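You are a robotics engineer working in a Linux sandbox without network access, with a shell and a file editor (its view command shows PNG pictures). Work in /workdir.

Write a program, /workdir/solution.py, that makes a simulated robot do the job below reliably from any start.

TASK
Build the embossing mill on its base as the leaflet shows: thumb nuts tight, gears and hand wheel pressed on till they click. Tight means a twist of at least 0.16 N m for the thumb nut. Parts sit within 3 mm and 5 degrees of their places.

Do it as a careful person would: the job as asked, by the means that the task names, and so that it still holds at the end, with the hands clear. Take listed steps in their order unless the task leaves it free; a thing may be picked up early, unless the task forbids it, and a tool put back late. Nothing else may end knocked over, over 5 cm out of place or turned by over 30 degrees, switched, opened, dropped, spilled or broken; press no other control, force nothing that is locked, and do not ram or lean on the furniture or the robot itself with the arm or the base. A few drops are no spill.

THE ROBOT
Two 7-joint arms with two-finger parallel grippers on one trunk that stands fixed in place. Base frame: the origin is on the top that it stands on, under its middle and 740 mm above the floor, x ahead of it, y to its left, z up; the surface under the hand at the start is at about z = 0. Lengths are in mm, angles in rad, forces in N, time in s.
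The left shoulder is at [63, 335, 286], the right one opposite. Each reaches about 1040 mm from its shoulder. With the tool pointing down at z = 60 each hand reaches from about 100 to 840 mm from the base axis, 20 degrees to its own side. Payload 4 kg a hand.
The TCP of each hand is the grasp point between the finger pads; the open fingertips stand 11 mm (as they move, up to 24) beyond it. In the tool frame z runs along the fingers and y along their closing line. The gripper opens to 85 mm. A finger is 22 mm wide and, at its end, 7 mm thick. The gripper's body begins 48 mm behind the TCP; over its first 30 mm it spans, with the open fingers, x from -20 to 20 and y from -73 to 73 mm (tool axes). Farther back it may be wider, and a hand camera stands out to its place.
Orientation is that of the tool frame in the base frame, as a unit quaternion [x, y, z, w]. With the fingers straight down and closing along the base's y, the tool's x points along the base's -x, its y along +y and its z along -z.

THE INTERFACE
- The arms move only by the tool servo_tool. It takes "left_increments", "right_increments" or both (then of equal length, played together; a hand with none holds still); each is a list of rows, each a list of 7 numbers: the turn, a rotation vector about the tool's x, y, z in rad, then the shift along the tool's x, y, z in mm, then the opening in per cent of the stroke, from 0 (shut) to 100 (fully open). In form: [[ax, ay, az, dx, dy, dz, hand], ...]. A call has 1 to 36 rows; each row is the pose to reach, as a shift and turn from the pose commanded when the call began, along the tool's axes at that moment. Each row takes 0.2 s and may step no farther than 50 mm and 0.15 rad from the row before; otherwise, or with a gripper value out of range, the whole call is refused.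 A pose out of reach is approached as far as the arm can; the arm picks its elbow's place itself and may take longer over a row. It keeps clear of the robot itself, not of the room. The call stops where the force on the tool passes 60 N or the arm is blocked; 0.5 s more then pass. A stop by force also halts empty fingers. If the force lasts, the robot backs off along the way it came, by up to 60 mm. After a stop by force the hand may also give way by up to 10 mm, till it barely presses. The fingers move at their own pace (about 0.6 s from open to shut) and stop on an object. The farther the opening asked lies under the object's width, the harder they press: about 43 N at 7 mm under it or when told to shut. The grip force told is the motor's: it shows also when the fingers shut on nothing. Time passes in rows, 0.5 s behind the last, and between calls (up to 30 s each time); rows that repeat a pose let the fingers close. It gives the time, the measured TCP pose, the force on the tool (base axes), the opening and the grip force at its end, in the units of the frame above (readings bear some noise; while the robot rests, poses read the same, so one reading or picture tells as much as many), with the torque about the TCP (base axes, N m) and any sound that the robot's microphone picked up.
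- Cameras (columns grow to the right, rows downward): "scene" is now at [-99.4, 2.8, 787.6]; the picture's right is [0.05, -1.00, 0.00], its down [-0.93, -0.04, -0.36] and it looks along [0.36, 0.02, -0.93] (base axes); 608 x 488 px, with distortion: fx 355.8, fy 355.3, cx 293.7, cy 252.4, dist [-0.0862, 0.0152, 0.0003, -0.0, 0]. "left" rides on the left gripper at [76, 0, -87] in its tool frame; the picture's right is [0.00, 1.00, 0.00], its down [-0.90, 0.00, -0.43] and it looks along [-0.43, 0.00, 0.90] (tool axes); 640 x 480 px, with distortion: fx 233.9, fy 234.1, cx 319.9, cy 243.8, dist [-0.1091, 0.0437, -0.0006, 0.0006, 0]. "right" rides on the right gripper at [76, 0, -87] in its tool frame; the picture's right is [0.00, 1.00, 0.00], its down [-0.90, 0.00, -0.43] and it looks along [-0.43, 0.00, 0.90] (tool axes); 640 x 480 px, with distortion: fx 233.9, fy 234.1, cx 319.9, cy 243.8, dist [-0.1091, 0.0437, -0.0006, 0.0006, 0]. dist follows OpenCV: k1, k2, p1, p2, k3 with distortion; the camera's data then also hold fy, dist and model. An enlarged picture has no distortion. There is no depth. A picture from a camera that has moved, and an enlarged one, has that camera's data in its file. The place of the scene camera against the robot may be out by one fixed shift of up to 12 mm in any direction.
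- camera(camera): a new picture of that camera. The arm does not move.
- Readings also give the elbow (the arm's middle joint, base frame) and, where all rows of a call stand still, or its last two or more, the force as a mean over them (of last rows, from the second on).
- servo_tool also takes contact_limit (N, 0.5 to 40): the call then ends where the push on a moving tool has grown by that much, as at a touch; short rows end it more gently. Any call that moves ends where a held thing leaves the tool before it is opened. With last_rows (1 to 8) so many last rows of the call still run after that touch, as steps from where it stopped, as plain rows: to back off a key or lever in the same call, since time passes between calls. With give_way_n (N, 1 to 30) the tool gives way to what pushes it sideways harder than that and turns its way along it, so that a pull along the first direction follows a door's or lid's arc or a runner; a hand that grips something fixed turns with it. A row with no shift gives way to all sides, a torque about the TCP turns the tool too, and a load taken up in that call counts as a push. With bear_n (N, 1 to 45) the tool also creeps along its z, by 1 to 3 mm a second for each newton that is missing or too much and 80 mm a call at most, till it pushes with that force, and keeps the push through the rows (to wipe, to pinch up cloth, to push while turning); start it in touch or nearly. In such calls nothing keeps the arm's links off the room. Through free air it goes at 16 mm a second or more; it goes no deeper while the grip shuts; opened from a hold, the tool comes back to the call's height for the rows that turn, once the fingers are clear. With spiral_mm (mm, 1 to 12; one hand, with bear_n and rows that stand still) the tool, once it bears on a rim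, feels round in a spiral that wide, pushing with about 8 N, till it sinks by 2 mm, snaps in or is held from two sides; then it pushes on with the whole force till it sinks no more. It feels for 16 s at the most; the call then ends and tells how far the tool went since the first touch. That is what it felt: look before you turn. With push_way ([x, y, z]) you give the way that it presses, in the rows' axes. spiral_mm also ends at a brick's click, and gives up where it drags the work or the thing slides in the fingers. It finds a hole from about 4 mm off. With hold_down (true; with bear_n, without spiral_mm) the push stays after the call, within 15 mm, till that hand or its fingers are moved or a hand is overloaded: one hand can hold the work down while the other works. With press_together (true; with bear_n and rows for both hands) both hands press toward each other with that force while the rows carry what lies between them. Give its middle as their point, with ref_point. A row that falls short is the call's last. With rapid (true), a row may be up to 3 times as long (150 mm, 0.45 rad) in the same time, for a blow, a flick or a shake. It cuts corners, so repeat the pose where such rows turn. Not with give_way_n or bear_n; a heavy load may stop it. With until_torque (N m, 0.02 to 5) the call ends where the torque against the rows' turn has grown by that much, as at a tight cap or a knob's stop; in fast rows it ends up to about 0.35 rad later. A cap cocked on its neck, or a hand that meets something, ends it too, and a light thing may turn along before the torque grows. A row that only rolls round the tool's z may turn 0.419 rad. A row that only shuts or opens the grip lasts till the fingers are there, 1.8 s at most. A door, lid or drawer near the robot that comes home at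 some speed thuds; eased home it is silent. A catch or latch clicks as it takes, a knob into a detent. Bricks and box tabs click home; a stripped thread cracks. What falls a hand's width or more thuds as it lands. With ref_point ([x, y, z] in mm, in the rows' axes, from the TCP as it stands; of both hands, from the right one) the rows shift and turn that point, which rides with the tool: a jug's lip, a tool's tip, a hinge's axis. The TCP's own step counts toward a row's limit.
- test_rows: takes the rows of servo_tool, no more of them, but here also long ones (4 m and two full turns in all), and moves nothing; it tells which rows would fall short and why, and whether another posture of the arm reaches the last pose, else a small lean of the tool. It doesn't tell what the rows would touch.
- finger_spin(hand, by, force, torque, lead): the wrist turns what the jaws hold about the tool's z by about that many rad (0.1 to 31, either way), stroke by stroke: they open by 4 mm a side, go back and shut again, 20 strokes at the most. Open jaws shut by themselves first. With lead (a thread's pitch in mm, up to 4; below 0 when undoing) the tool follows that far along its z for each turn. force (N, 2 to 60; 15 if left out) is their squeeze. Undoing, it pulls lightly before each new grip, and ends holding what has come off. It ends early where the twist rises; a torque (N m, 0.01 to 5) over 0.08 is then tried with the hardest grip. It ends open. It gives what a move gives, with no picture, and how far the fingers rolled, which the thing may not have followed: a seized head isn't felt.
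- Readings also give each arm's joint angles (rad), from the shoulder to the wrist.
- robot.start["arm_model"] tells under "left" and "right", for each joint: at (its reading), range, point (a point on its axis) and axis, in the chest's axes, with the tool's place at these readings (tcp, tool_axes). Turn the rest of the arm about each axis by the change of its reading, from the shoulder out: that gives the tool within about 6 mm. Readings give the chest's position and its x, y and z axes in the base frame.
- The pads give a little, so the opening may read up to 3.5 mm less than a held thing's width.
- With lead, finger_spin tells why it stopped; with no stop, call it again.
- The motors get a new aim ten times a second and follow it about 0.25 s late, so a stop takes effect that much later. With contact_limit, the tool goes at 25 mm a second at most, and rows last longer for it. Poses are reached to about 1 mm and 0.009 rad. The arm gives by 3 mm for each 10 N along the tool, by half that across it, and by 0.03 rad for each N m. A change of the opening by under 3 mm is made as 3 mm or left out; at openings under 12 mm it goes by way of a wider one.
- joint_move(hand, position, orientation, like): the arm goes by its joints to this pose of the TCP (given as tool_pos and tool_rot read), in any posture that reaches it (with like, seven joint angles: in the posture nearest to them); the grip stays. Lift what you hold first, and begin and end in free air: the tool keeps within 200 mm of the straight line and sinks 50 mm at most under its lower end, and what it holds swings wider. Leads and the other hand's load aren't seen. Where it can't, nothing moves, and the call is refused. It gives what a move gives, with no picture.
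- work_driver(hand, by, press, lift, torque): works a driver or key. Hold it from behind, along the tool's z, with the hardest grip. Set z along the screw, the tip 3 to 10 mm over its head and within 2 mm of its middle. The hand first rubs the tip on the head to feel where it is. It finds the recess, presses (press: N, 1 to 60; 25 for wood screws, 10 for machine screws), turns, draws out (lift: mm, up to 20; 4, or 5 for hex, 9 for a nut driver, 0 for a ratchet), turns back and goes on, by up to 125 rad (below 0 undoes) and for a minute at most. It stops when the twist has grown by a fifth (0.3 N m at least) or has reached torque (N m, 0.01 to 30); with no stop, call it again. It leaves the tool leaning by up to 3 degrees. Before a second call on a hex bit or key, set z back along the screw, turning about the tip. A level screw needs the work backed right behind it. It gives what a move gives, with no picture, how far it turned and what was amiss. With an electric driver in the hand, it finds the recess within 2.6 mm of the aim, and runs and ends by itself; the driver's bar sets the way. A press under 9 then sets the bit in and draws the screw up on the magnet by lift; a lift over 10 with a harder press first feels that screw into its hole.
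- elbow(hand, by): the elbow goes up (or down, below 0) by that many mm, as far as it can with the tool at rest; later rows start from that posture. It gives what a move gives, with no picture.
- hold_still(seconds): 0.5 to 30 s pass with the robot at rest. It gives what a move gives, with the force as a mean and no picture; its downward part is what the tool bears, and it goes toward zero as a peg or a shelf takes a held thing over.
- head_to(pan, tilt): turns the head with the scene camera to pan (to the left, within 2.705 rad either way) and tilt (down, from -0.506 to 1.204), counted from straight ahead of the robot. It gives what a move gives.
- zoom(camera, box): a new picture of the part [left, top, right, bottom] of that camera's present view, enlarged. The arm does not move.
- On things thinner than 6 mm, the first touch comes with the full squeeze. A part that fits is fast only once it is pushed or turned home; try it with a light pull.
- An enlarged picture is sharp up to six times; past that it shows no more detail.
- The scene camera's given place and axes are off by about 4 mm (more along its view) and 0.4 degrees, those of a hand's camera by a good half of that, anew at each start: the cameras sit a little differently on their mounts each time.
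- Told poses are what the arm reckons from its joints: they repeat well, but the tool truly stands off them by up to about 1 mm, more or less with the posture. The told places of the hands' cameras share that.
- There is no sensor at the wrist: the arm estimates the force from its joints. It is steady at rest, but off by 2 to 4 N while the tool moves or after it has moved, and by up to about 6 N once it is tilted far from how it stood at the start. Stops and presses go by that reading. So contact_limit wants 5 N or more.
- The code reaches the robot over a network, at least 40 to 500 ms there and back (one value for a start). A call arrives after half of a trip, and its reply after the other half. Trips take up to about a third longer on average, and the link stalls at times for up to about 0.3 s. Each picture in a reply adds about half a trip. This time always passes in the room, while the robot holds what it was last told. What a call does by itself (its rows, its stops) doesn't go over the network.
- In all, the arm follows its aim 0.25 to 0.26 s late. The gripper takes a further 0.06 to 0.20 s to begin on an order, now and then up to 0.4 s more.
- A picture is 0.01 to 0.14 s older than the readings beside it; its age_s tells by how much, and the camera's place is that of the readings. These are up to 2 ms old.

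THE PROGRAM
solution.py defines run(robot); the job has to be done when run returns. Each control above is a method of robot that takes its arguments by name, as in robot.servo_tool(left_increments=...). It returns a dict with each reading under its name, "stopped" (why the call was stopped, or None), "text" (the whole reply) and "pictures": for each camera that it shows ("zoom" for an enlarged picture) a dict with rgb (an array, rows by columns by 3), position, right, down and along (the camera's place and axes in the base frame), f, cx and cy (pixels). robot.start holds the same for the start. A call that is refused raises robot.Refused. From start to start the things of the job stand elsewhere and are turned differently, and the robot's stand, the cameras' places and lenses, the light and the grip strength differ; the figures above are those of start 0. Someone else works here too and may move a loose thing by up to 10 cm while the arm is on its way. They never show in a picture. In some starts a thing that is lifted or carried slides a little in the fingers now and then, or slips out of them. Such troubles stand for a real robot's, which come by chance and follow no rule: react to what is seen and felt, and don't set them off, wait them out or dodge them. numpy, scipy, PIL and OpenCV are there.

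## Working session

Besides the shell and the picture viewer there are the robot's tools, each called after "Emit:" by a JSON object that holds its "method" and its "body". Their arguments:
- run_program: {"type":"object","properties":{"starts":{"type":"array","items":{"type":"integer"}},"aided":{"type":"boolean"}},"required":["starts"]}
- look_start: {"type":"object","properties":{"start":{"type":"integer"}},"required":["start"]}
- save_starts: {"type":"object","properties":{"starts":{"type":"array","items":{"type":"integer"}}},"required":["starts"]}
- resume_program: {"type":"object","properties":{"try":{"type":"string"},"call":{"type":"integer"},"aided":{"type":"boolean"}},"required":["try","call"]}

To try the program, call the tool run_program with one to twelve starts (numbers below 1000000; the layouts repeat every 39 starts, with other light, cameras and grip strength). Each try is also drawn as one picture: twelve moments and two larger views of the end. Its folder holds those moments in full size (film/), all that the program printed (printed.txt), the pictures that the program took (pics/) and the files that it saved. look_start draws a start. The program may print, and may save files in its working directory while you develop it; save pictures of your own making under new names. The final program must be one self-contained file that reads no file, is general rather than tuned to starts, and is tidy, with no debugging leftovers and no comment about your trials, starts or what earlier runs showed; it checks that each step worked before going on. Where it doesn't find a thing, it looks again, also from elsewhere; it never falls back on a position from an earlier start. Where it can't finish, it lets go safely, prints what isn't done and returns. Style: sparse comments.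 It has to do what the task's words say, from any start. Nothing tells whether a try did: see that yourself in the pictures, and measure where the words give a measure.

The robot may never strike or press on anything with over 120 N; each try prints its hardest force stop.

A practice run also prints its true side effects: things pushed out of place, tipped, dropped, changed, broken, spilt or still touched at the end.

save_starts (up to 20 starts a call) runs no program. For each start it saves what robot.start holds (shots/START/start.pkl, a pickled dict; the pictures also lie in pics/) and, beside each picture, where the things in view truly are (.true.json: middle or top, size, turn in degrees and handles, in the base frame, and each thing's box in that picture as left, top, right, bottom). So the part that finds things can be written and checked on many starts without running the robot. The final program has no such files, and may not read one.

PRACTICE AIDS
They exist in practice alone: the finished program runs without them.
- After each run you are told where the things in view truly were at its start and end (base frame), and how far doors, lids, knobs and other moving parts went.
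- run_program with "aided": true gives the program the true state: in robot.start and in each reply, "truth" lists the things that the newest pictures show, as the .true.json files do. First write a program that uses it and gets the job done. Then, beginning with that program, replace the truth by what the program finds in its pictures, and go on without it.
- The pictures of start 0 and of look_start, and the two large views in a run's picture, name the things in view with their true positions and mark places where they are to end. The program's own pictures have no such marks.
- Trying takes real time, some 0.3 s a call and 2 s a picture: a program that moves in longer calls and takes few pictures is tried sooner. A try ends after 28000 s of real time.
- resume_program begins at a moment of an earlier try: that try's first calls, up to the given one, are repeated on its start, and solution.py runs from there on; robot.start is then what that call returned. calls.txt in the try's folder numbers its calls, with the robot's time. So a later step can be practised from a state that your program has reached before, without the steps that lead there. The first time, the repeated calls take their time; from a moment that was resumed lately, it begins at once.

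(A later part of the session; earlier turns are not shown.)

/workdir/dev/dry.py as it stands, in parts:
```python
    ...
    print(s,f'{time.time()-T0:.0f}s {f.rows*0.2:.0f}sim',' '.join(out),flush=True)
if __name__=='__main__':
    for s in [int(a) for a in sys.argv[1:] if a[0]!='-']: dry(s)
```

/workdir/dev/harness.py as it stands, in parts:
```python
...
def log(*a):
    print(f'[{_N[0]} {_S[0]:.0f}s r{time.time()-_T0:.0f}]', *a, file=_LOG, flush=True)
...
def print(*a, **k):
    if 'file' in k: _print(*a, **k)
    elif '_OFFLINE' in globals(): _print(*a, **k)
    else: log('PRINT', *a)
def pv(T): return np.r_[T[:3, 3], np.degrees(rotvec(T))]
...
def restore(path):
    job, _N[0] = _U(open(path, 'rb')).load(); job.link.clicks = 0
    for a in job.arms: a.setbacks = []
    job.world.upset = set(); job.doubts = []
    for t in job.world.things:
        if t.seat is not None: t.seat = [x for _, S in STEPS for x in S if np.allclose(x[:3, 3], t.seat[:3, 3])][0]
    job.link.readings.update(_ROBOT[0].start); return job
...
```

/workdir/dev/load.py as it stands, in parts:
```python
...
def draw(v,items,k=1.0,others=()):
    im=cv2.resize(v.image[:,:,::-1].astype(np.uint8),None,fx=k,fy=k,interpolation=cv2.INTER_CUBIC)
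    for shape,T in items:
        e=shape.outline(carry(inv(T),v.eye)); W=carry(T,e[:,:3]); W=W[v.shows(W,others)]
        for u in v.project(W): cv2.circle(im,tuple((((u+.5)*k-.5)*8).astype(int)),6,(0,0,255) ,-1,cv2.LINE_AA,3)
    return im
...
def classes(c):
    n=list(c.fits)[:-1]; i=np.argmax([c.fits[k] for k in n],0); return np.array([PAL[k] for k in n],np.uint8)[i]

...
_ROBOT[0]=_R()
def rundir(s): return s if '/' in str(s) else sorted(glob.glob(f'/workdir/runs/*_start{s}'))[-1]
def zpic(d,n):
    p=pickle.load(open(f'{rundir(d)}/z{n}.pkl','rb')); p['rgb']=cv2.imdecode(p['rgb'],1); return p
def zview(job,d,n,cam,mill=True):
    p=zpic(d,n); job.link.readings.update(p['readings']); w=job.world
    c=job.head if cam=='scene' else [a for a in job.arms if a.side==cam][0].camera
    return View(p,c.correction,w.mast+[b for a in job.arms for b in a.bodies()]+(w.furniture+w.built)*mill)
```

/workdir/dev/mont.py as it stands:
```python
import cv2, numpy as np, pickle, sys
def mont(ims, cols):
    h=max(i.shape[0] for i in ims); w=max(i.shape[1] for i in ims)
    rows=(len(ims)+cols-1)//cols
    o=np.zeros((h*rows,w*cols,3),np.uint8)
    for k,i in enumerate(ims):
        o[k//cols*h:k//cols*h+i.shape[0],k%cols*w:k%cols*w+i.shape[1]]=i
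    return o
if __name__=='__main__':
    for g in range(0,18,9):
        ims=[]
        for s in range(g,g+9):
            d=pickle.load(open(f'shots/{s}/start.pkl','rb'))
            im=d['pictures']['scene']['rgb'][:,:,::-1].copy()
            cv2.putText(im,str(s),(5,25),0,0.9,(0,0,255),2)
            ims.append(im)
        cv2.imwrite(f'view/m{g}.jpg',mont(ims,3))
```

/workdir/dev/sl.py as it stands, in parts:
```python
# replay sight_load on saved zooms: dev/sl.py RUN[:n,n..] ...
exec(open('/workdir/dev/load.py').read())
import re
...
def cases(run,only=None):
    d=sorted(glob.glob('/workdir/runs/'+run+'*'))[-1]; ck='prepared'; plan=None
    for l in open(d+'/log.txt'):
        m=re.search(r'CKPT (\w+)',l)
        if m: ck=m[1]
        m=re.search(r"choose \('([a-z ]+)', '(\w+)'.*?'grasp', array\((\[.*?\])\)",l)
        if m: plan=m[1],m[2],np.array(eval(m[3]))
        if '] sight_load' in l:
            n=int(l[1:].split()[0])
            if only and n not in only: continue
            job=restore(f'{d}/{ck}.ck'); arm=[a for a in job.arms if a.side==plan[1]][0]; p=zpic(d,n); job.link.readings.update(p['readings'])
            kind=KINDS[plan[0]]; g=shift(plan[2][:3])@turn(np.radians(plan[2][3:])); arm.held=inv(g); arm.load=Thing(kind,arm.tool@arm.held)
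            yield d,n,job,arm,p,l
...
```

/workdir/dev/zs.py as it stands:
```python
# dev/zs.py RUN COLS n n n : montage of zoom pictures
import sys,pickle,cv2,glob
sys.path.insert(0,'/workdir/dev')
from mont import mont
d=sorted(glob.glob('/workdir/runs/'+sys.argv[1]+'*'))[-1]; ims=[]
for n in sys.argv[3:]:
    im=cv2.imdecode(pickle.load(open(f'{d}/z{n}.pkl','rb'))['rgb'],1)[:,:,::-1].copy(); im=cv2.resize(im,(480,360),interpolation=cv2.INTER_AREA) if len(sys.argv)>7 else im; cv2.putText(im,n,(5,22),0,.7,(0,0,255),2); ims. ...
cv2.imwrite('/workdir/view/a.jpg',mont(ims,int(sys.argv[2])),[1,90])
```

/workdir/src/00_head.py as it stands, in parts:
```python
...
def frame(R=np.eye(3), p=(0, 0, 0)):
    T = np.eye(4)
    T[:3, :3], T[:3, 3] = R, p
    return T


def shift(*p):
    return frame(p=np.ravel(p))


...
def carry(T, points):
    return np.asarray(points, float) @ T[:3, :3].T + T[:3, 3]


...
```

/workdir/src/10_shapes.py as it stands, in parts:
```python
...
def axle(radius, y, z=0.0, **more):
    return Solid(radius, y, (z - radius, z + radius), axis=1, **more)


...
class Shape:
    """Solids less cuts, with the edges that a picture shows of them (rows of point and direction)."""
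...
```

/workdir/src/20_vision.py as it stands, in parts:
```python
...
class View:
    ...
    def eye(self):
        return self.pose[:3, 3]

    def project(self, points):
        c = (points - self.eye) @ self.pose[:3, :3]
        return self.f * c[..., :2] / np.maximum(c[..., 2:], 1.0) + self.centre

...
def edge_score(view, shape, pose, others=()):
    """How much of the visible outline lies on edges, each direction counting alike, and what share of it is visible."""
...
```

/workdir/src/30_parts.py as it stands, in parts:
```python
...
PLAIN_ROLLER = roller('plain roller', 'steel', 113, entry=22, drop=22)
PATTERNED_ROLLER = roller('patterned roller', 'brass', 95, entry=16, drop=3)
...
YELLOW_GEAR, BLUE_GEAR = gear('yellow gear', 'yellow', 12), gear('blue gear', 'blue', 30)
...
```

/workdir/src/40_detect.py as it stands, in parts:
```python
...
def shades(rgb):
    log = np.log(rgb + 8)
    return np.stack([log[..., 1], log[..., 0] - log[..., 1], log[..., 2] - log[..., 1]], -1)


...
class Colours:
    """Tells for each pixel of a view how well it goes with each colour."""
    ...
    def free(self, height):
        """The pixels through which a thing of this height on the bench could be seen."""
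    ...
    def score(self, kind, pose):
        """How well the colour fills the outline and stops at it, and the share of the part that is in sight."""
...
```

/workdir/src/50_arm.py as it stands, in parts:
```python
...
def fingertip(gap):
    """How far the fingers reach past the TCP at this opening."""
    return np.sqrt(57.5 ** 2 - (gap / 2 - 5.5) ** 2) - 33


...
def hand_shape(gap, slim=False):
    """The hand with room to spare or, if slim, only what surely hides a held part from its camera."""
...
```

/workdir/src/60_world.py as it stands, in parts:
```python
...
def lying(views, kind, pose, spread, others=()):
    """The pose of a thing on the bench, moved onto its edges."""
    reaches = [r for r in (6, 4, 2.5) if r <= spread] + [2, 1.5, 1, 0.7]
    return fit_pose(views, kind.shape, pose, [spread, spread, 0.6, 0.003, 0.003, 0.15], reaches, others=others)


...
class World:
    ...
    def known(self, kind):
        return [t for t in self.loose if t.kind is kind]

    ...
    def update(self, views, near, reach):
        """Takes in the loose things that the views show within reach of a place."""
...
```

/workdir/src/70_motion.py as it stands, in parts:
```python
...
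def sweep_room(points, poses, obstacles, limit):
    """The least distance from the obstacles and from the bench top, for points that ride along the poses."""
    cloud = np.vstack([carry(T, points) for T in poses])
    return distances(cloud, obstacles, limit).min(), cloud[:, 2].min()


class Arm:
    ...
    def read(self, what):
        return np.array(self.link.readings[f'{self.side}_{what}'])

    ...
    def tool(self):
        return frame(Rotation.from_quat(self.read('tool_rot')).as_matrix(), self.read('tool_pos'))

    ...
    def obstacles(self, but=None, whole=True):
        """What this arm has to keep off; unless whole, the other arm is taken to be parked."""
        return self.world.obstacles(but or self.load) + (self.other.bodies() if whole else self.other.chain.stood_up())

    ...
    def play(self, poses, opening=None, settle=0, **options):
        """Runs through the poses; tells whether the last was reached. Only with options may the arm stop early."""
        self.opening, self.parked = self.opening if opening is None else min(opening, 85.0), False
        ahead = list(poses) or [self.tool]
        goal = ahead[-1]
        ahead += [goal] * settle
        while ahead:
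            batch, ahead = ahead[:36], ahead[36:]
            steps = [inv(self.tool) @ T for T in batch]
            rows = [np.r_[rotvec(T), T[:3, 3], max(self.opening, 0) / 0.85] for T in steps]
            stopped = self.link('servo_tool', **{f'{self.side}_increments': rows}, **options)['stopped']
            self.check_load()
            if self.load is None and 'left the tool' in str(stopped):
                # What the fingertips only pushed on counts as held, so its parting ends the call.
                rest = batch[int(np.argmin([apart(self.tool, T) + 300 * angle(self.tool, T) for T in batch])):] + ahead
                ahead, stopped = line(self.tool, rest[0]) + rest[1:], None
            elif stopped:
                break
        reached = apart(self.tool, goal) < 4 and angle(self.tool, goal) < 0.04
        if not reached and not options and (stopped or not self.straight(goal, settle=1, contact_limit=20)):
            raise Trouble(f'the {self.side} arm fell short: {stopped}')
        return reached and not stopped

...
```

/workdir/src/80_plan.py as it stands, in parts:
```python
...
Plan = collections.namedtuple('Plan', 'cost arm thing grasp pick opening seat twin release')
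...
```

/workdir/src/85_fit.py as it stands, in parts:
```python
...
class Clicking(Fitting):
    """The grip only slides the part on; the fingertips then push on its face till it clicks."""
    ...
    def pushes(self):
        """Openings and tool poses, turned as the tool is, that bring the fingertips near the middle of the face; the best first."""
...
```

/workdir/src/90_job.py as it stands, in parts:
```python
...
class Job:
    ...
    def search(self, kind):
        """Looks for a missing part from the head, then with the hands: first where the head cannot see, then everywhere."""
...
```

View /workdir/view/a.jpg

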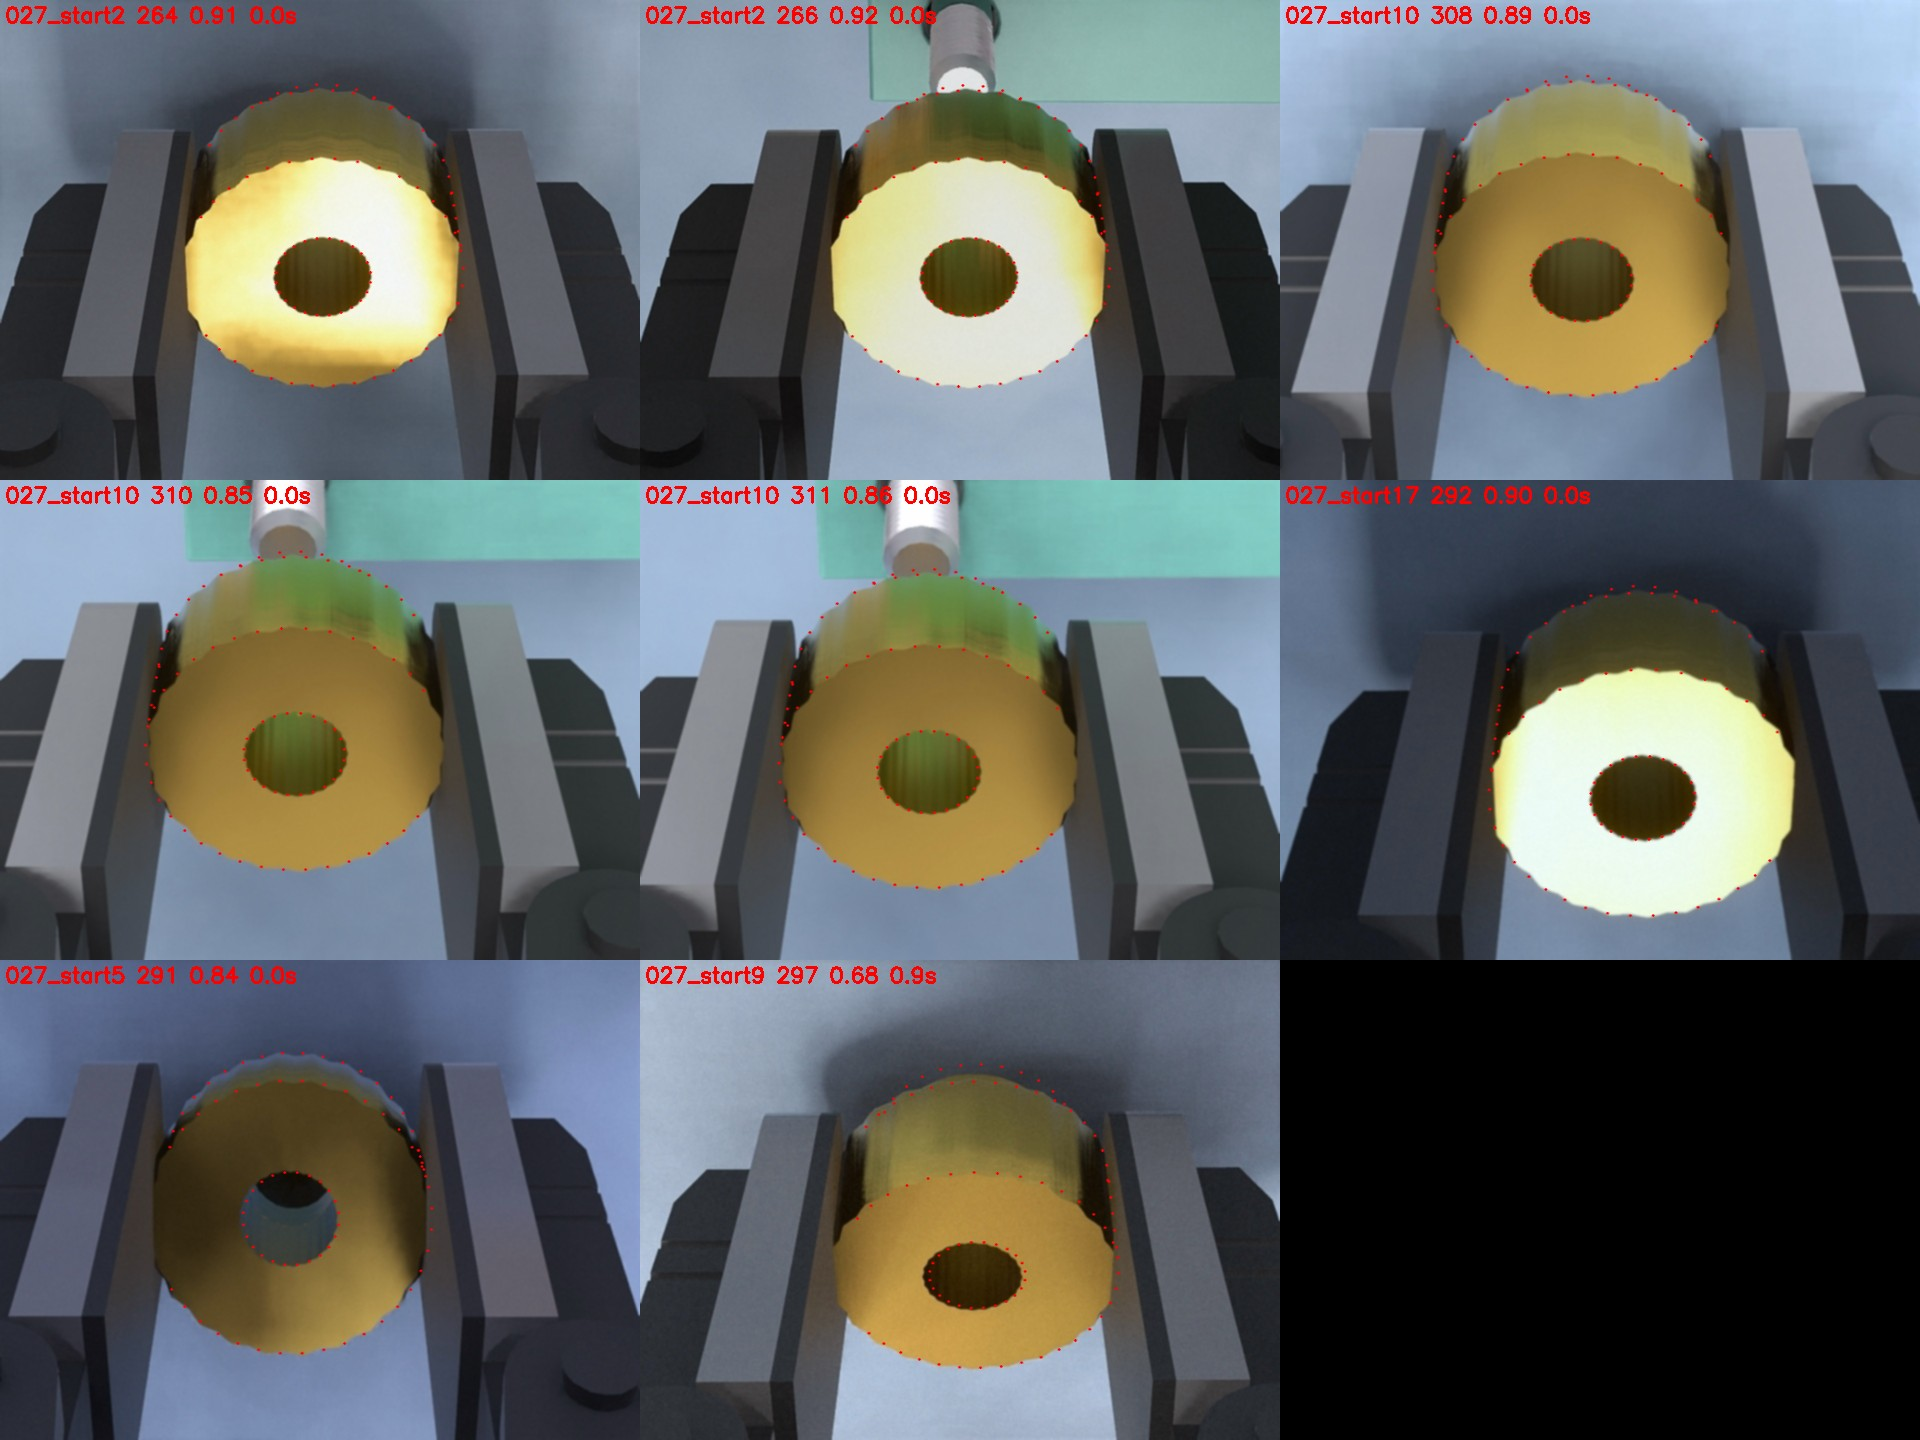

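```bash
cd /workdir && f(){ grep -v '] zoom' runs/$1/log.txt | sed -e 's/np.float64//g; s/array//g; s/  */ /g; s/servo_tool/sv/; s/contact_limit/cl/; s/err \[[^]]*\]//' | sed -e 's/^\[\([0-9]*\) [0-9]*s r[0-9]*\]/\1/' | awk -v a=$2 -v b=$3 '$1>=a && $1<=b' | grep -v "text:" | cut -c1-${4:-190}; }; f 027_start2 334 358; echo; f 027_start6 120 150 | grep -v " sv "
```

```text
334 sight_load 0.93 moved [-0.5 -0.27 0.29] [-0.07 -0.26 -0. ] at [-0.04 -1.02 20.65]
335 sight_seat (([ 1.32, -0.44, -0.69, -0.01, -0.04, -0.06]), 'part', ([-1.47, -0.58, 34.76, 0.34, 0.2 , 0.27])) (1.0s)
336 sv right 3 {} [268.3, -259.5, 177.7] gap 26.0 F [1.0, -1.4, -0.7]  
337 sv right 6 {'cl': 6} [268.1, -258.8, 164.6] gap 26.0 F [1.8, -0.3, 1.1]  STOP stopped in row 6 (right hand): the force on the tool changed by as much as was asked; the commanded pose now
337 advance (True, (5.0, 11.0, 3, 6), 'part', ([-0.02, 0.98, 7.56, -0.15, 0.13, -0.21])) (2.6s)
338 sv right 3 {'bear_n': 5, 'push_way': ([-0.01, -0. , 1. ])} [268.1, -258.9, 164.6] gap 26.0 F [0.8, 2.1, 6.5]  
338 pressed 0.0 moment [-0.35 0.6 0.35]
339 finger_spin right 0 {'by': 12.566370614359172, 'lead': 1.25, 'torque': 0.24} [268.2, -259.5, 162.8] gap 38.7 F [0.5, -1.3, -0.4]  
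340 finger_spin right 0 {'by': 12.566370614359172, 'lead': 1.25, 'torque': 0.24} [268.5, -259.3, 159.6] gap 38.7 F [-0.2, -0.9, -0.4]  
341 finger_spin right 0 {'by': 12.566370614359172, 'lead': 1.25, 'torque': 0.24} [268.2, -259.7, 156.3] gap 39.3 F [0.8, -1.6, -1.9]  STOP the twist at the wrist rose to the torque asked for
342 finger_spin right 0 {'by': 1.5707963267948966, 'lead': 1.25, 'torque': 0.24} [268.3, -259.7, 156.2] gap 38.4 F [0.8, 0.2, -0.6]  STOP the twist at the wrist rose to the torque asked for 
343 sv right 2 {} [268.1, -259.7, 191.2] gap 38.4 F [1.9, 0.2, 0.9]  
344 offset ('thumb nut', 0.86, ([-0.73, -0.52, 0.05, -0.45, -0.67, -0. ])) (1.6s)
344 RESULT True
344 CKPT p17 call 344
344 ===== 18 yellow gear
344 choose ('yellow gear', 'right', 4.43, 'grasp', ([ -3.01, 1.74, 25.65, 170.75, -45.75, 14.97]), 'tilt', 10, 'open', 56.4, 'rel', 0.0, ([ 0., -83., 94.])) (13.6s)
345 sv right 11 {} [413.4, -453.0, 111.5] gap 56.4 F [0.0, -0.5, 0.5]  
346 update 3 [('yellow gear', 415.3, -455.0, 7.1, 5, 1.65)]
346 choose ('yellow gear', 'right', 3.19, 'grasp', ([ -3.01, 1.74, 25.65, 170.75, -45.75, 14.99]), 'tilt', 10, 'open', 56.4, 'rel', 0.0, ([ 0., -83., 94.])) (10.6s)
347 sv right 2 {} [412.7, -453.2, 42.6] gap 56.4 F [1.3, -0.9, -1.8]  
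348 sv right 1 {'cl': 9} [411.7, -453.3, 26.7] gap 56.4 F [1.8, -0.4, -0.5]  
349 sv right 1 {'cl': 40} [411.8, -453.5, 26.3] gap 38.7 F [0.8, 0.3, -1.0]  
350 sight_load 0.96 moved [ 0.59 -0.22 -0.59] [-0.06 -0.21 -0.1 ] at [ 0.49 -0.16 19.35]
351 sv right 21 {} [298.4, -326.8, 99.2] gap 38.7 F [3.4, -3.5, -6.1]  
352 sight_load 0.88 moved [-0.69 -1.03 -0.15] [-0.01 0.11 0.1 ] at [-0.2 -1.18 19.2 ]
353 sight_seat (([ 1.11, -0.93, -0.01, 0.03, 0.28, 0.18]), 'part', ([ 0.8 , 2.51, 29.75, -0.14, -0.15, -0.4 ])) (1.8s)
354 sv right 3 {} [298.2, -313.6, 96.6] gap 38.7 F [1.4, -5.0, -6.9]  
355 sv right 6 {'cl': 8} [297.4, -298.1, 96.2] gap 38.7 F [2.1, -5.6, -6.2]  
355 advance (True, (0, 5, 4, 8), 'part', ([-0.35, -0.26, 1.04, -0.03, -0.22, 0.3 ])) (17.7s)
356 sv right 1 {'cl': 40} [297.6, -297.3, 96.2] gap 45.6 F [2.2, -5.2, -5.4]  
357 sv right 2 {} [297.6, -326.5, 96.6] gap 45.6 F [1.9, -3.1, -5.7]  
358 offset ('yellow gear', 0.95, ([-0.26, -0.73, 1.13, 0.07, -0.31, 0.09])) (1.8s)
358 RESULT False
358 CKPT p18 call 358
358 ===== 19 blue gear
358 choose ('blue gear', 'right', 5.62, 'grasp', ([ -5.64, 5.64, 26.59, 151.87, -62.91, 39.26]), 'tilt', 29, 'open', 56.4, 'rel', 0.0, ([ 0., -83., 54.])) (15.6s)

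120 offset ('side cheek', 0.78, ([-0.04, -0.42, -0.95, 0.22, -0.4 , 0.44])) (0.9s)
120 RESULT True
120 CKPT p4 call 120
120 ===== 5 plain roller
120 choose ('plain roller', 'right', 5.87, 'grasp', ([ -0. , -15. , 21.11, -127.28, 127.28, 0.01]), 'tilt', 0, 'open', 47.2, 'rel', 18.0, ([ 0., 0., 54.])) (12.8s)
122 update 13 [('patterned roller', 508.8, -193.7, 21.3, 0, 1.36)]
123 update 13 [('thumb nut', 447.2, -354.0, 8.8, 0, 1.79), ('thumb nut', 348.6, -354.2, 8.7, 0, 1.71), ('patterned roller', 508.8, -193.6, 21.4, 0, 1.31)]
130 update 14 [('pressure pad', 327.9, 14.7, 4.0, 85, 1.79), ('black bearing', 158.3, 145.3, 8.7, 110, 1.75), ('pressure pad', 524.2, 110.9, 3.9, 117, 1.75), ('blue gear', 190.9, -286.0, 6.0
130 choose ('plain roller', 'right', 6.05, 'grasp', ([ 0. , -15.01, 21.11, -127.27, -127.27, -0.03]), 'tilt', 0, 'open', 47.2, 'rel', 18.0, ([ 0., 0., 54.])) (5.2s)
132 update 13 [('patterned roller', 508.6, -195.5, 21.3, 0, 1.33)]
133 update 14 [('patterned roller', 508.7, -195.4, 21.3, 0, 1.33), ('white bearing', 476.5, -199.8, 20.0, 90, 0.86)]
140 update 14 [('pressure pad', 327.9, 14.7, 4.0, 85, 1.79), ('black bearing', 158.3, 145.4, 8.6, 110, 1.75), ('pressure pad', 524.2, 110.9, 3.9, 117, 1.75), ('blue gear', 191.0, -286.0, 6.0
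140 choose ('plain roller', 'right', 6.07, 'grasp', ([ 0. , -15.01, 21.11, -127.26, -127.26, -0.03]), 'tilt', 0, 'open', 47.2, 'rel', 18.0, ([ 0., 0., 54.])) (6.9s)
142 update 14 [('patterned roller', 508.4, -195.4, 21.2, 0, 1.38), ('white bearing', 476.2, -199.1, 20.0, 90, 0.86)]
143 update 14 [('patterned roller', 508.5, -195.5, 21.2, 0, 1.34), ('white bearing', 476.2, -199.1, 20.0, 90, 0.86)]
150 update 14 [('pressure pad', 327.9, 14.7, 4.0, 85, 1.79), ('black bearing', 158.4, 145.4, 8.5, 110, 1.75), ('pressure pad', 524.2, 110.9, 3.9, 117, 1.75), ('blue gear', 190.8, -286.0, 6.0
150 choose ('plain roller', 'right', 6.06, 'grasp', ([ 0. , -15.01, 21.11, -127.27, -127.27, -0.03]), 'tilt', 0, 'open', 47.2, 'rel', 18.0, ([ 0., 0., 54.])) (2.9s)
```

```bash
cd /workdir && cat > /tmp/a.py <<'E'
exec(open('/workdir/dev/load.py').read())
ims=[]
for d,ck,ns in (('027_start6','p4',(122,132)),('027_start7','p4',None)):
  d='/workdir/runs/'+d
  if ns is None:
    t=open(d+'/log.txt').read().split('===== 5')[1]; import re; ns=[int(x) for x in re.findall(r'\[(\d+) \S+ \S+\] update',t)[:2]]; print(t[:1800])
  for n in ns:
    job=restore(f'{d}/{ck}.ck'); w=job.world
    side=[l for l in open(d+'/log.txt') if l.startswith(f'[{n} ') and 'zoom' in l][0].split('zoom ')[1].split()[0]
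    v=zview(job,d,n,side); c=Colours(v,functools.partial(w.over_bench,margin=8)); t=w.known(PLAIN_ROLLER)[0]
    P=lying([v],t.kind,t.pose,4); print(n,pv(t.pose),pv(P),c.score(t.kind,P),edge_score(v,t.kind.shape,P))
    ims+=[draw(v,[(t.kind.shape,P)]),classes(c)]
cv2.imwrite('/workdir/view/a.jpg',mont([cv2.resize(i,(480,360)) for i in ims],4),[1,90])
d='/workdir/runs/027_start2'; job=restore(d+'/p18.ck'); job.link.readings.update(zpic(d,358)['readings']); arm=job.arms[1]
th=[t for t in job.world.things if t.kind is YELLOW_GEAR][0]
f=Clicking(Plan(0,arm,th,None,None,None,None,np.eye(4),0),th.seat); print(len(f.pushes())); print(inv(f.place)@arm.tool)
turned=frame(arm.tool[:3,:3]); gap=16
tips = carry(turned, [(side, 0, fingertip(gap)) for side in (-11, 11)]); leading = np.average(tips, 0, np.exp(-tips @ f.axis))
pose = shift(carry(f.place, 15.5 * Z) - leading) @ turned
for o in arm.obstacles():
    r=sweep_room(hand_shape(gap).skin,[shift(f.axis*h)@pose for h in (0,6,12,20,28)],[o],5)
    if r[0]<3: print(r,o[0].box.lo,o[0].box.hi,pv(o[1]))
E
python3 /tmp/a.py 2>&1 | cut -c1-250 | grep -v servo_tool
```

```text
122 [ 437.39 -193.9    21.49   -0.01   -0.      2.12] [ 438.41 -191.73   21.77    0.03    0.      1.43] (np.float32(0.2304087), np.float32(1.0)) (np.float64(0.3604786757215598), 0.975)
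132 [ 437.39 -193.9    21.49   -0.01   -0.      2.12] [ 436.23 -192.62   20.87   -0.01   -0.      0.03] (np.float32(0.45156547), np.float32(1.0000001)) (np.float64(0.4468283012529638), 0.8947368421052632)
 plain roller
[90 195s r522] choose ('plain roller', 'left', 5.16, 'grasp', array([   7.04,  -14.99,   19.9 ,  116.7 , -116.69,  -20.01]), 'tilt', 19, 'open', 47.2, 'rel', 18.0, array([ 0.,  0., 54.])) (42.9s)
[92 212s r531] zoom left [ 92  69 444 332]
[92 212s r541] update 15 [('patterned roller', 483.7, -136.3, 21.0, -167, 1.1)]
[93 212s r543] zoom left [  0   0 533 400]
[93 212s r559] update 15 [('blue gear', 333.2, -325.4, 6.1, 7, 1.62), ('black bearing', 334.9, 5.4, 8.7, 47, 1.5), ('patterned roller', 486.9, -152.2, 21.3, -167, 0.92)]
[93 212s r895] choose None (335.5s)
[95 248s r914] zoom left [202  97 436 272]
[95 248s r918] update 14 []
[96 248s r919] zoom left [101   0 535 325]
[96 248s r922] update 14 []
[98 255s r925] zoom scene [359 199 561 361]
[99 255s r926] zoom scene [221 220 448 402]
[100 255s r926] zoom scene [ 67 244 315 443]
[101 255s r927] zoom scene [334 119 482 238]
[102 255s r927] zoom scene [223 136 377 260]
[103 255s r927] zoom scene [100 154 266 287]
[103 255s r980] update 15 [('pressure pad', 545.7, 98.3, 4.0, 14, 1.81), ('pressure pad', 416.7, 41.3, 3.8, 61, 1.77), ('blue gear', 334.4, -325.5, 6.0, 7, 1.75), ('black bearing', 336.0, 5.2, 8.5, 46, 1.72), ('thumb nut', 294.4, -487.8, 8.9, 0, 1.68
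92 [ 416.53 -163.67   21.43    0.02    0.     14.34] [ 416.14 -164.63   21.14    0.05    0.01   12.61] (np.float32(0.44430652), np.float32(0.9532381)) (np.float64(0.454552505769872), 0.8947368421052632)
93 [ 416.53 -163.67   21.43    0.02    0.     14.34] [ 414.42 -163.16   21.26   -0.01   -0.     13.97] (np.float32(0.487278), np.float32(0.97356045)) (np.float64(0.4186084765870985), 0.9034267912772586)
0
[[-0.09 -1.   -0.02  0.01]
 [-0.98  0.09 -0.17  2.55]
 [ 0.17  0.   -0.98 54.36]
 [ 0.    0.    0.    1.  ]]
(np.float64(-4.660936407717531), np.float64(2.431048825592839)) [-28.   -27.92   0.  ] [27.69 27.92 40.  ] [ 311.89 -509.96    0.36   -0.03    0.13 -162.66]
```

View /workdir/view/a.jpg

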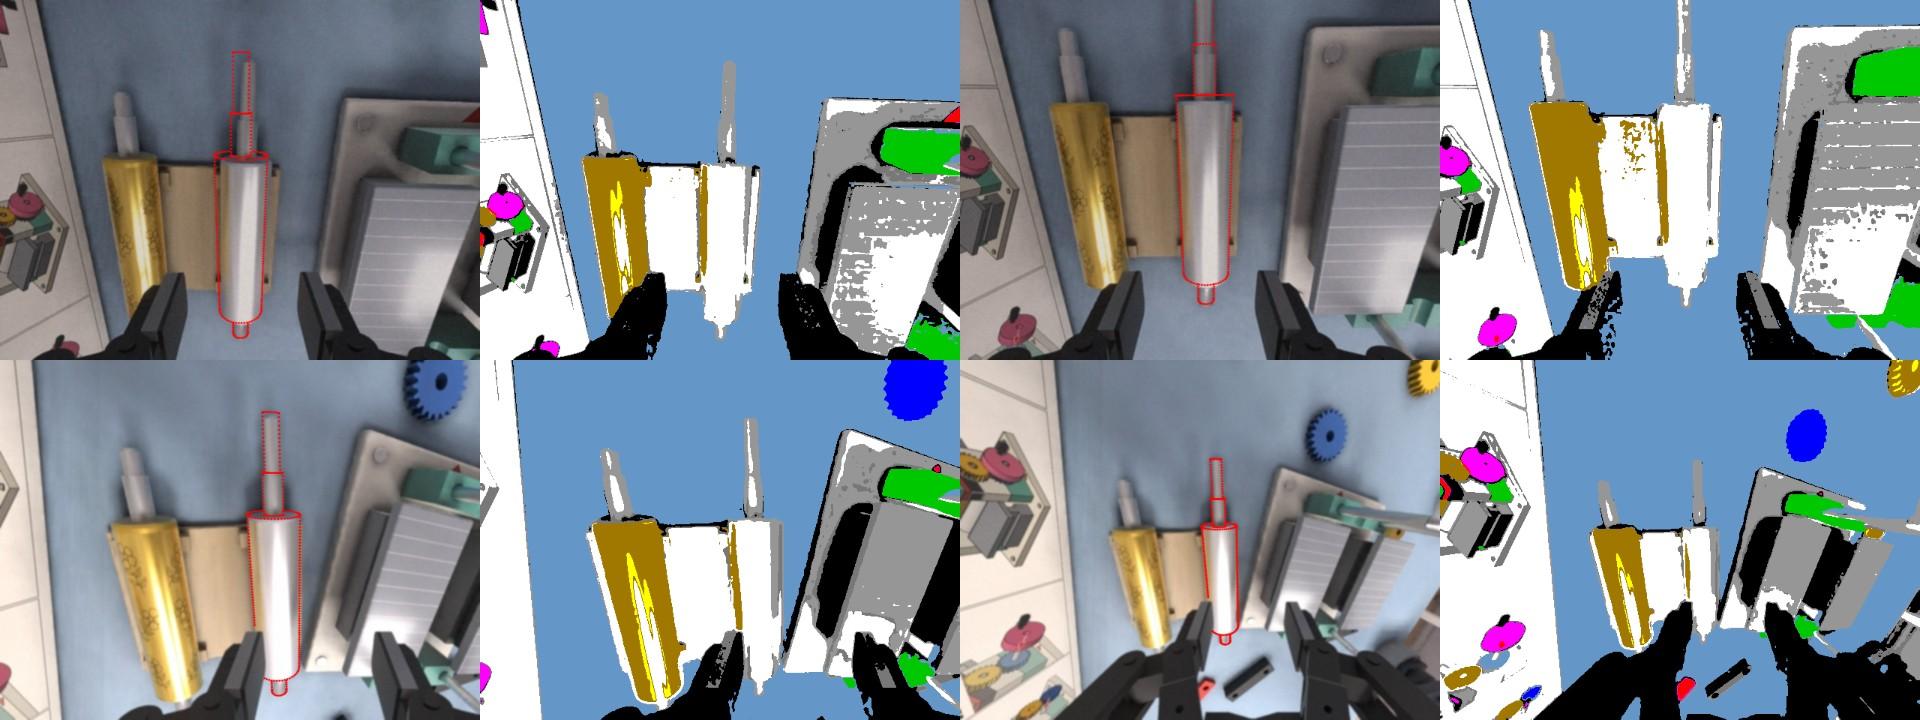

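```bash
cd /workdir && cat > dev/rol.py <<'E'
exec(open('/workdir/dev/load.py').read())
import re
def truth(s,name):
    for f in glob.glob(f'/workdir/shots/{s}/**/*.true.json',recursive=True):
        j=json.load(open(f))
        for t in (j if isinstance(j,list) else j.get('things',[])):
            if t['name']==name: return t
def rcases():
  for d in sorted(glob.glob('/workdir/runs/027_*')):
    s=int(d.split('start')[1]); txt=open(d+'/log.txt').read()
    for step,ck,kind in ((5,'p4',PLAIN_ROLLER),(8,'p7',PATTERNED_ROLLER)):
        if f'===== {step} ' not in txt: continue
        t=txt.split(f'===== {step} ')[1].split('=====')[0]
        m=re.search(r'\[(\d+) \S+ \S+\] zoom (left|right)',t)
        job=restore(f'{d}/{ck}.ck'); v=zview(job,d,int(m[1]),m[2]); yield s,job,v,kind
if __name__=='__main__':
  print(truth(6,'plain roller'))
  for s,job,v,kind in rcases():
    w=job.world
    if not w.known(kind): print(s,'unknown'); continue
    t=w.known(kind)[0]; out=[]
    for r in (14.5,15,15.5,16.3,17):
        sh=Shape([axle(r,59)]+kind.shape.solids[1:]); k=copy.copy(kind); k.shape=sh
        best=max(((edge_score(v,sh,P)[0],P) for P in (lying([v],k,t.pose@shift(0,y,0),4) for y in (0,5,-5))),key=lambda f:f[0]); out.append(best[0])
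    c=Colours(v,functools.partial(w.over_bench,margin=8)); sh=shades(v.image); some=sh[c.free(0)>0][::7]; bl=some[:,2]-some[:,1]; sh-=np.median(some[bl>=min(np.median(bl),np.percentile(bl,85)-0.05)],0)
    def at(P): px=v.project(P).astype(int); px=px[((px>0)&(px<v.size-1)).all(1)]; return np.median(sh[px[:,1],px[:,0]],0)
    cr=[T for S,T in w.furniture if len(S.solids)==3]
    print(s,kind.name[:5],np.array(out),'wood',at(carry(cr[0],[(x,y,6) for x in (-5,0,5) for y in range(-28,29,4)])) if cr else None,'body',at(carry(best[1],[(x,y,13) for x in (-8,0,8) for y in range(-48,49,4)])))
E
OMP_NUM_THREADS=1 python3 dev/rol.py
```

```text
{'name': 'plain roller', 'centre': [437.0, -205.0, 22.0], 'size': [31.0, 31.0, 195.0], 'yaw': -175.0, 'tilt': 90, 'foot_top_z': [6.0, 37.0], 'box': [273, 201, 338, 221]}
0 plain [0.49 0.5  0.53 0.61 0.54] wood [ 0.22  0.24 -0.29] body [ 0.38  0.13 -0.11]
0 patte [0. 0. 0. 0. 0.] wood [ 0.12  0.25 -0.32] body [nan nan nan]
1 plain [0.46 0.51 0.56 0.62 0.52] wood [ 0.22  0.24 -0.31] body [ 0.41  0.14 -0.12]
1 patte [0.49 0.51 0.57 0.58 0.42] wood [-0.03  0.26 -0.36] body [-0.32  0.32 -0.76]
10 plain [0.44 0.47 0.52 0.55 0.54] wood [ 0.24  0.24 -0.28] body [ 0.32  0.13 -0.14]
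10 patte [0. 0. 0. 0. 0.] wood [ 0.2   0.24 -0.3 ] body [nan nan nan]
17 plain [0.39 0.4  0.45 0.57 0.39] wood [ 0.25  0.24 -0.32] body [ 0.66  0.13 -0.16]
17 patte [0.49 0.58 0.58 0.51 0.42] wood [ 0.21  0.24 -0.29] body [ 0.15  0.3  -0.75]
2 plain [0.52 0.52 0.52 0.53 0.52] wood [ 0.18  0.24 -0.31] body [ 0.44  0.13 -0.11]
2 patte [0.53 0.59 0.63 0.5  0.47] wood [ 0.18  0.25 -0.32] body [ 0.12  0.3  -0.75]
30 plain [0.45 0.47 0.45 0.58 0.44] wood [ 0.27  0.24 -0.31] body [ 0.47  0.13 -0.13]
30 patte [0.46 0.55 0.57 0.46 0.36] wood [ 0.31  0.24 -0.3 ] body [ 0.21  0.29 -0.74]
4 plain [0.46 0.43 0.46 0.65 0.47] wood [ 0.28  0.25 -0.31] body [ 0.67  0.13 -0.15]
4 patte [0.5  0.55 0.57 0.6  0.48] wood [ 0.02  0.26 -0.36] body [-0.28  0.32 -0.77]
5 plain [0.55 0.55 0.57 0.74 0.54] wood [-0.02  0.28 -0.36] body [ 0.06  0.14 -0.09]
5 patte [0.54 0.6  0.57 0.62 0.5 ] wood [ 0.1   0.27 -0.37] body [-0.21  0.33 -0.76]
6 plain [0.37 0.44 0.5  0.41 0.36] wood [ 0.16  0.25 -0.33] body [ 0.66  0.13 -0.14]
6 patte [0.5  0.54 0.56 0.54 0.39] wood [-0.02  0.25 -0.35] body [-0.27  0.31 -0.76]
7 plain [0.37 0.39 0.45 0.45 0.43] wood [ 0.31  0.24 -0.29] body [ 0.54  0.12 -0.11]
7 patte [0.44 0.52 0.45 0.44 0.43] wood [-0.01  0.26 -0.36] body [-0.24  0.31 -0.74]
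9 plain [0.48 0.5  0.46 0.58 0.45] wood [ 0.21  0.25 -0.31] body [ 0.59  0.14 -0.12]
9 patte [0.51 0.57 0.6  0.54 0.42] wood [ 0.21  0.24 -0.29] body [ 0.08  0.29 -0.75]
numpy/_core/fromnumeric.py:3860: RuntimeWarning: Mean of empty slice.
  return _methods._mean(a, axis=axis, dtype=dtype,
numpy/_core/_methods.py:136: RuntimeWarning: invalid value encountered in divide
  ret = um.true_divide(
```

```bash
cd /workdir && cat > /tmp/a.py <<'E'
__name__='x'
exec(open('/workdir/dev/rol.py').read())
ims=[]
for s,job,v,kind in rcases():
    if (s,kind.name[:2]) in ((5,'pl'),(4,'pl'),(2,'pa'),(5,'pa')):
        t=job.world.known(kind)[0]; sh=kind.shape
        best=max(((edge_score(v,sh,P)[0],P) for P in (lying([v],kind,t.pose@shift(0,y,0),4) for y in (0,5,-5))),key=lambda f:f[0])
        im=draw(v,[(sh,best[1])],2.6); c=(v.project(carry(best[1],sh.corners))*2.6).astype(int); lo=np.maximum(c.min(0)-40,0); hi=c.max(0)+40
        im=im[lo[1]:hi[1],lo[0]:hi[0]]
        if im.shape[1]>im.shape[0]: im=np.rot90(im).copy()
        ims.append(cv2.resize(im,None,fx=1000/im.shape[0],fy=1000/im.shape[0],interpolation=cv2.INTER_CUBIC)[:1000]); print(s,kind.name,best[0])
cv2.imwrite('/workdir/view/a.jpg',np.hstack([i[:999] for i in ims]),[1,90])
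E
OMP_NUM_THREADS=1 python3 /tmp/a.py
```

```text
2 patterned roller 0.49689516375715986
4 plain roller 0.6538409055242319
5 plain roller 0.7380665400462145
5 patterned roller 0.6171444350589369
```

View /workdir/view/a.jpg

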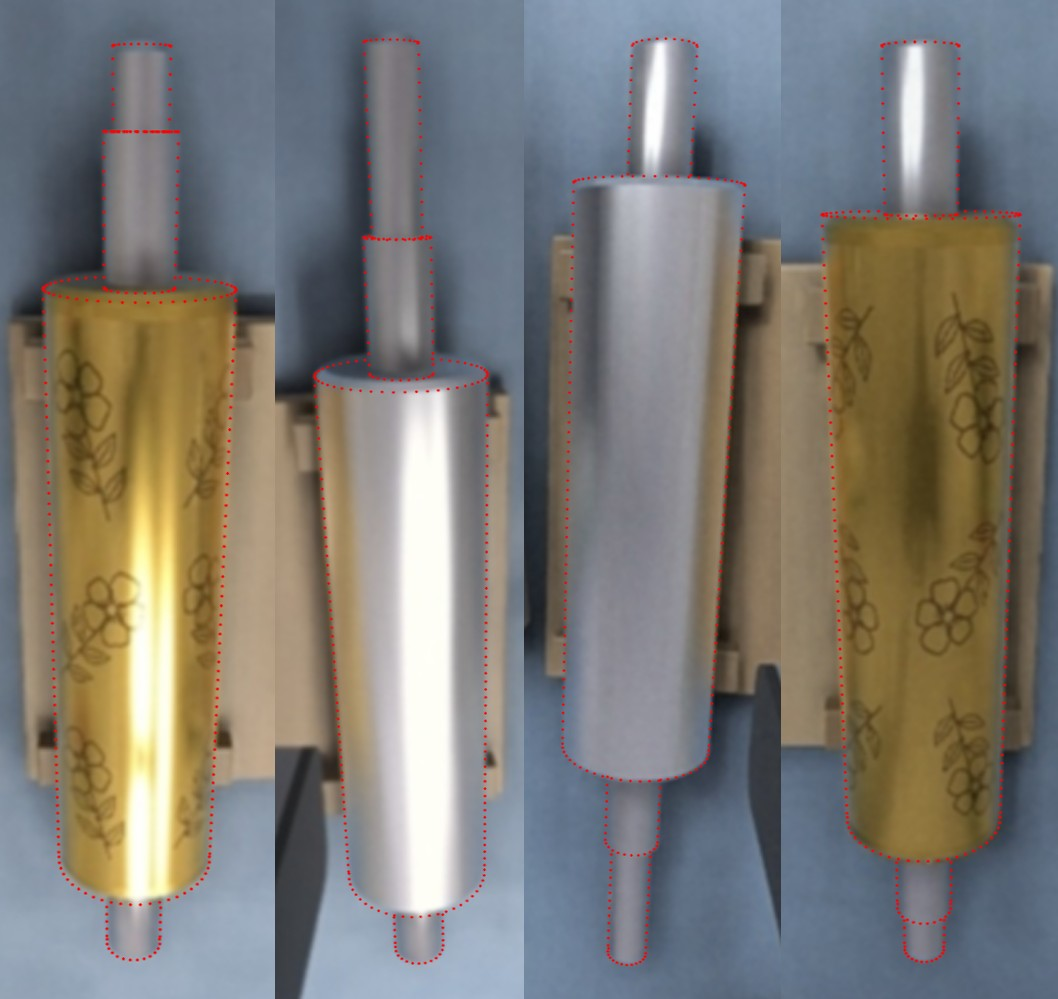

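```bash
cd /workdir && python3 dev/zs.py 027_start1 4 328 332 350 352 356 358 364 368
```

```text
Traceback (most recent call last):
  File "/workdir/dev/zs.py", line 7, in <module>
    im=cv2.imdecode(pickle.load(open(f'{d}/z{n}.pkl','rb'))['rgb'],1)[:,:,::-1].copy(); im=cv2.resize(im,(480,360),interpolation=cv2.INTER_AREA) if len(sys.argv)>7 else im; cv2.putText(im,n,(5,22),0,.7,(0,0,255),2); ims.append(im)
                                ~~~~^^^^^^^^^^^^^^^^^^^^^^
FileNotFoundError: [Errno 2] No such file or directory: '/workdir/runs/027_start17/z328.pkl'
```

View /workdir/view/a.jpg

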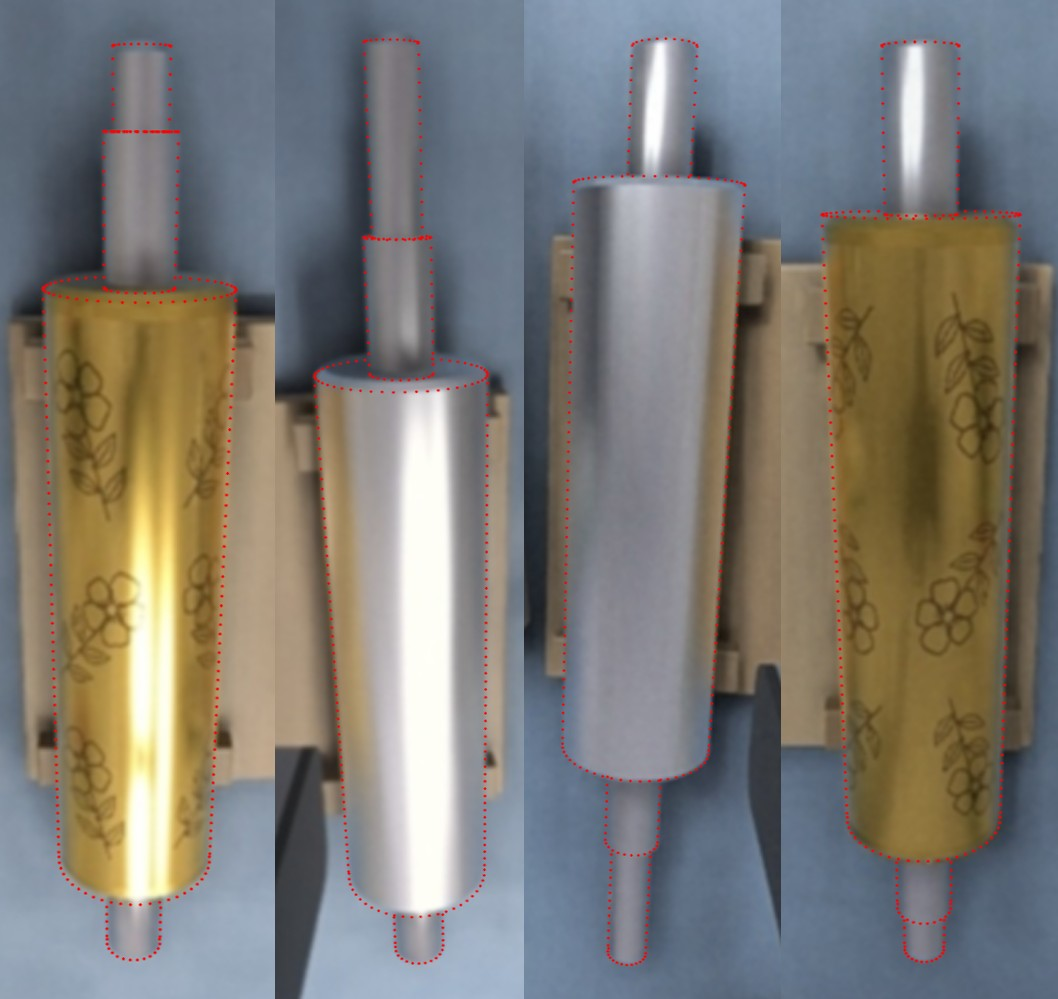

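```bash
cd /workdir && sed -i "s|d=sorted(glob.glob('/workdir/runs/'+sys.argv\[1\]+'\*'))\[-1\]|d=sorted(glob.glob('/workdir/runs/'+sys.argv[1]+('' if '_' in sys.argv[1] else '*')))[-1]|" dev/zs.py && sed -i "s|glob.glob('/workdir/runs/'+run+'\*')|glob.glob('/workdir/runs/'+run+('' if '_' in run else '*'))|" dev/sl.py && cat > dev/l <<'E'
#!/bin/bash
# dev/l RUN FROM TO [width] [grep -v pattern]
grep -v '] zoom' /workdir/runs/$1/log.txt | sed -e 's/np.float64//g; s/np.float32//g; s/array//g; s/  */ /g; s/servo_tool/sv/; s/contact_limit/cl/; s/err \[[^]]*\]//; s/the force on the tool changed.*/CONTACT/; s/; the commanded pose is now the measured one//' | sed -e 's/^\[\([0-9]*\) [0-9]*s r[0-9]*\]/\1/' | awk -v a=${2:-0} -v b=${3:-9999} '($1+0>=a && $1+0<=b) || ($1+0==0 && b==9999)' | grep -v "text:" | grep -v "${5:-zzzz}" | cut -c1-${4:-190}
E
python3 dev/zs.py 027_start1 3 328 332 350 352 356 358
```

```text
(no output)
```

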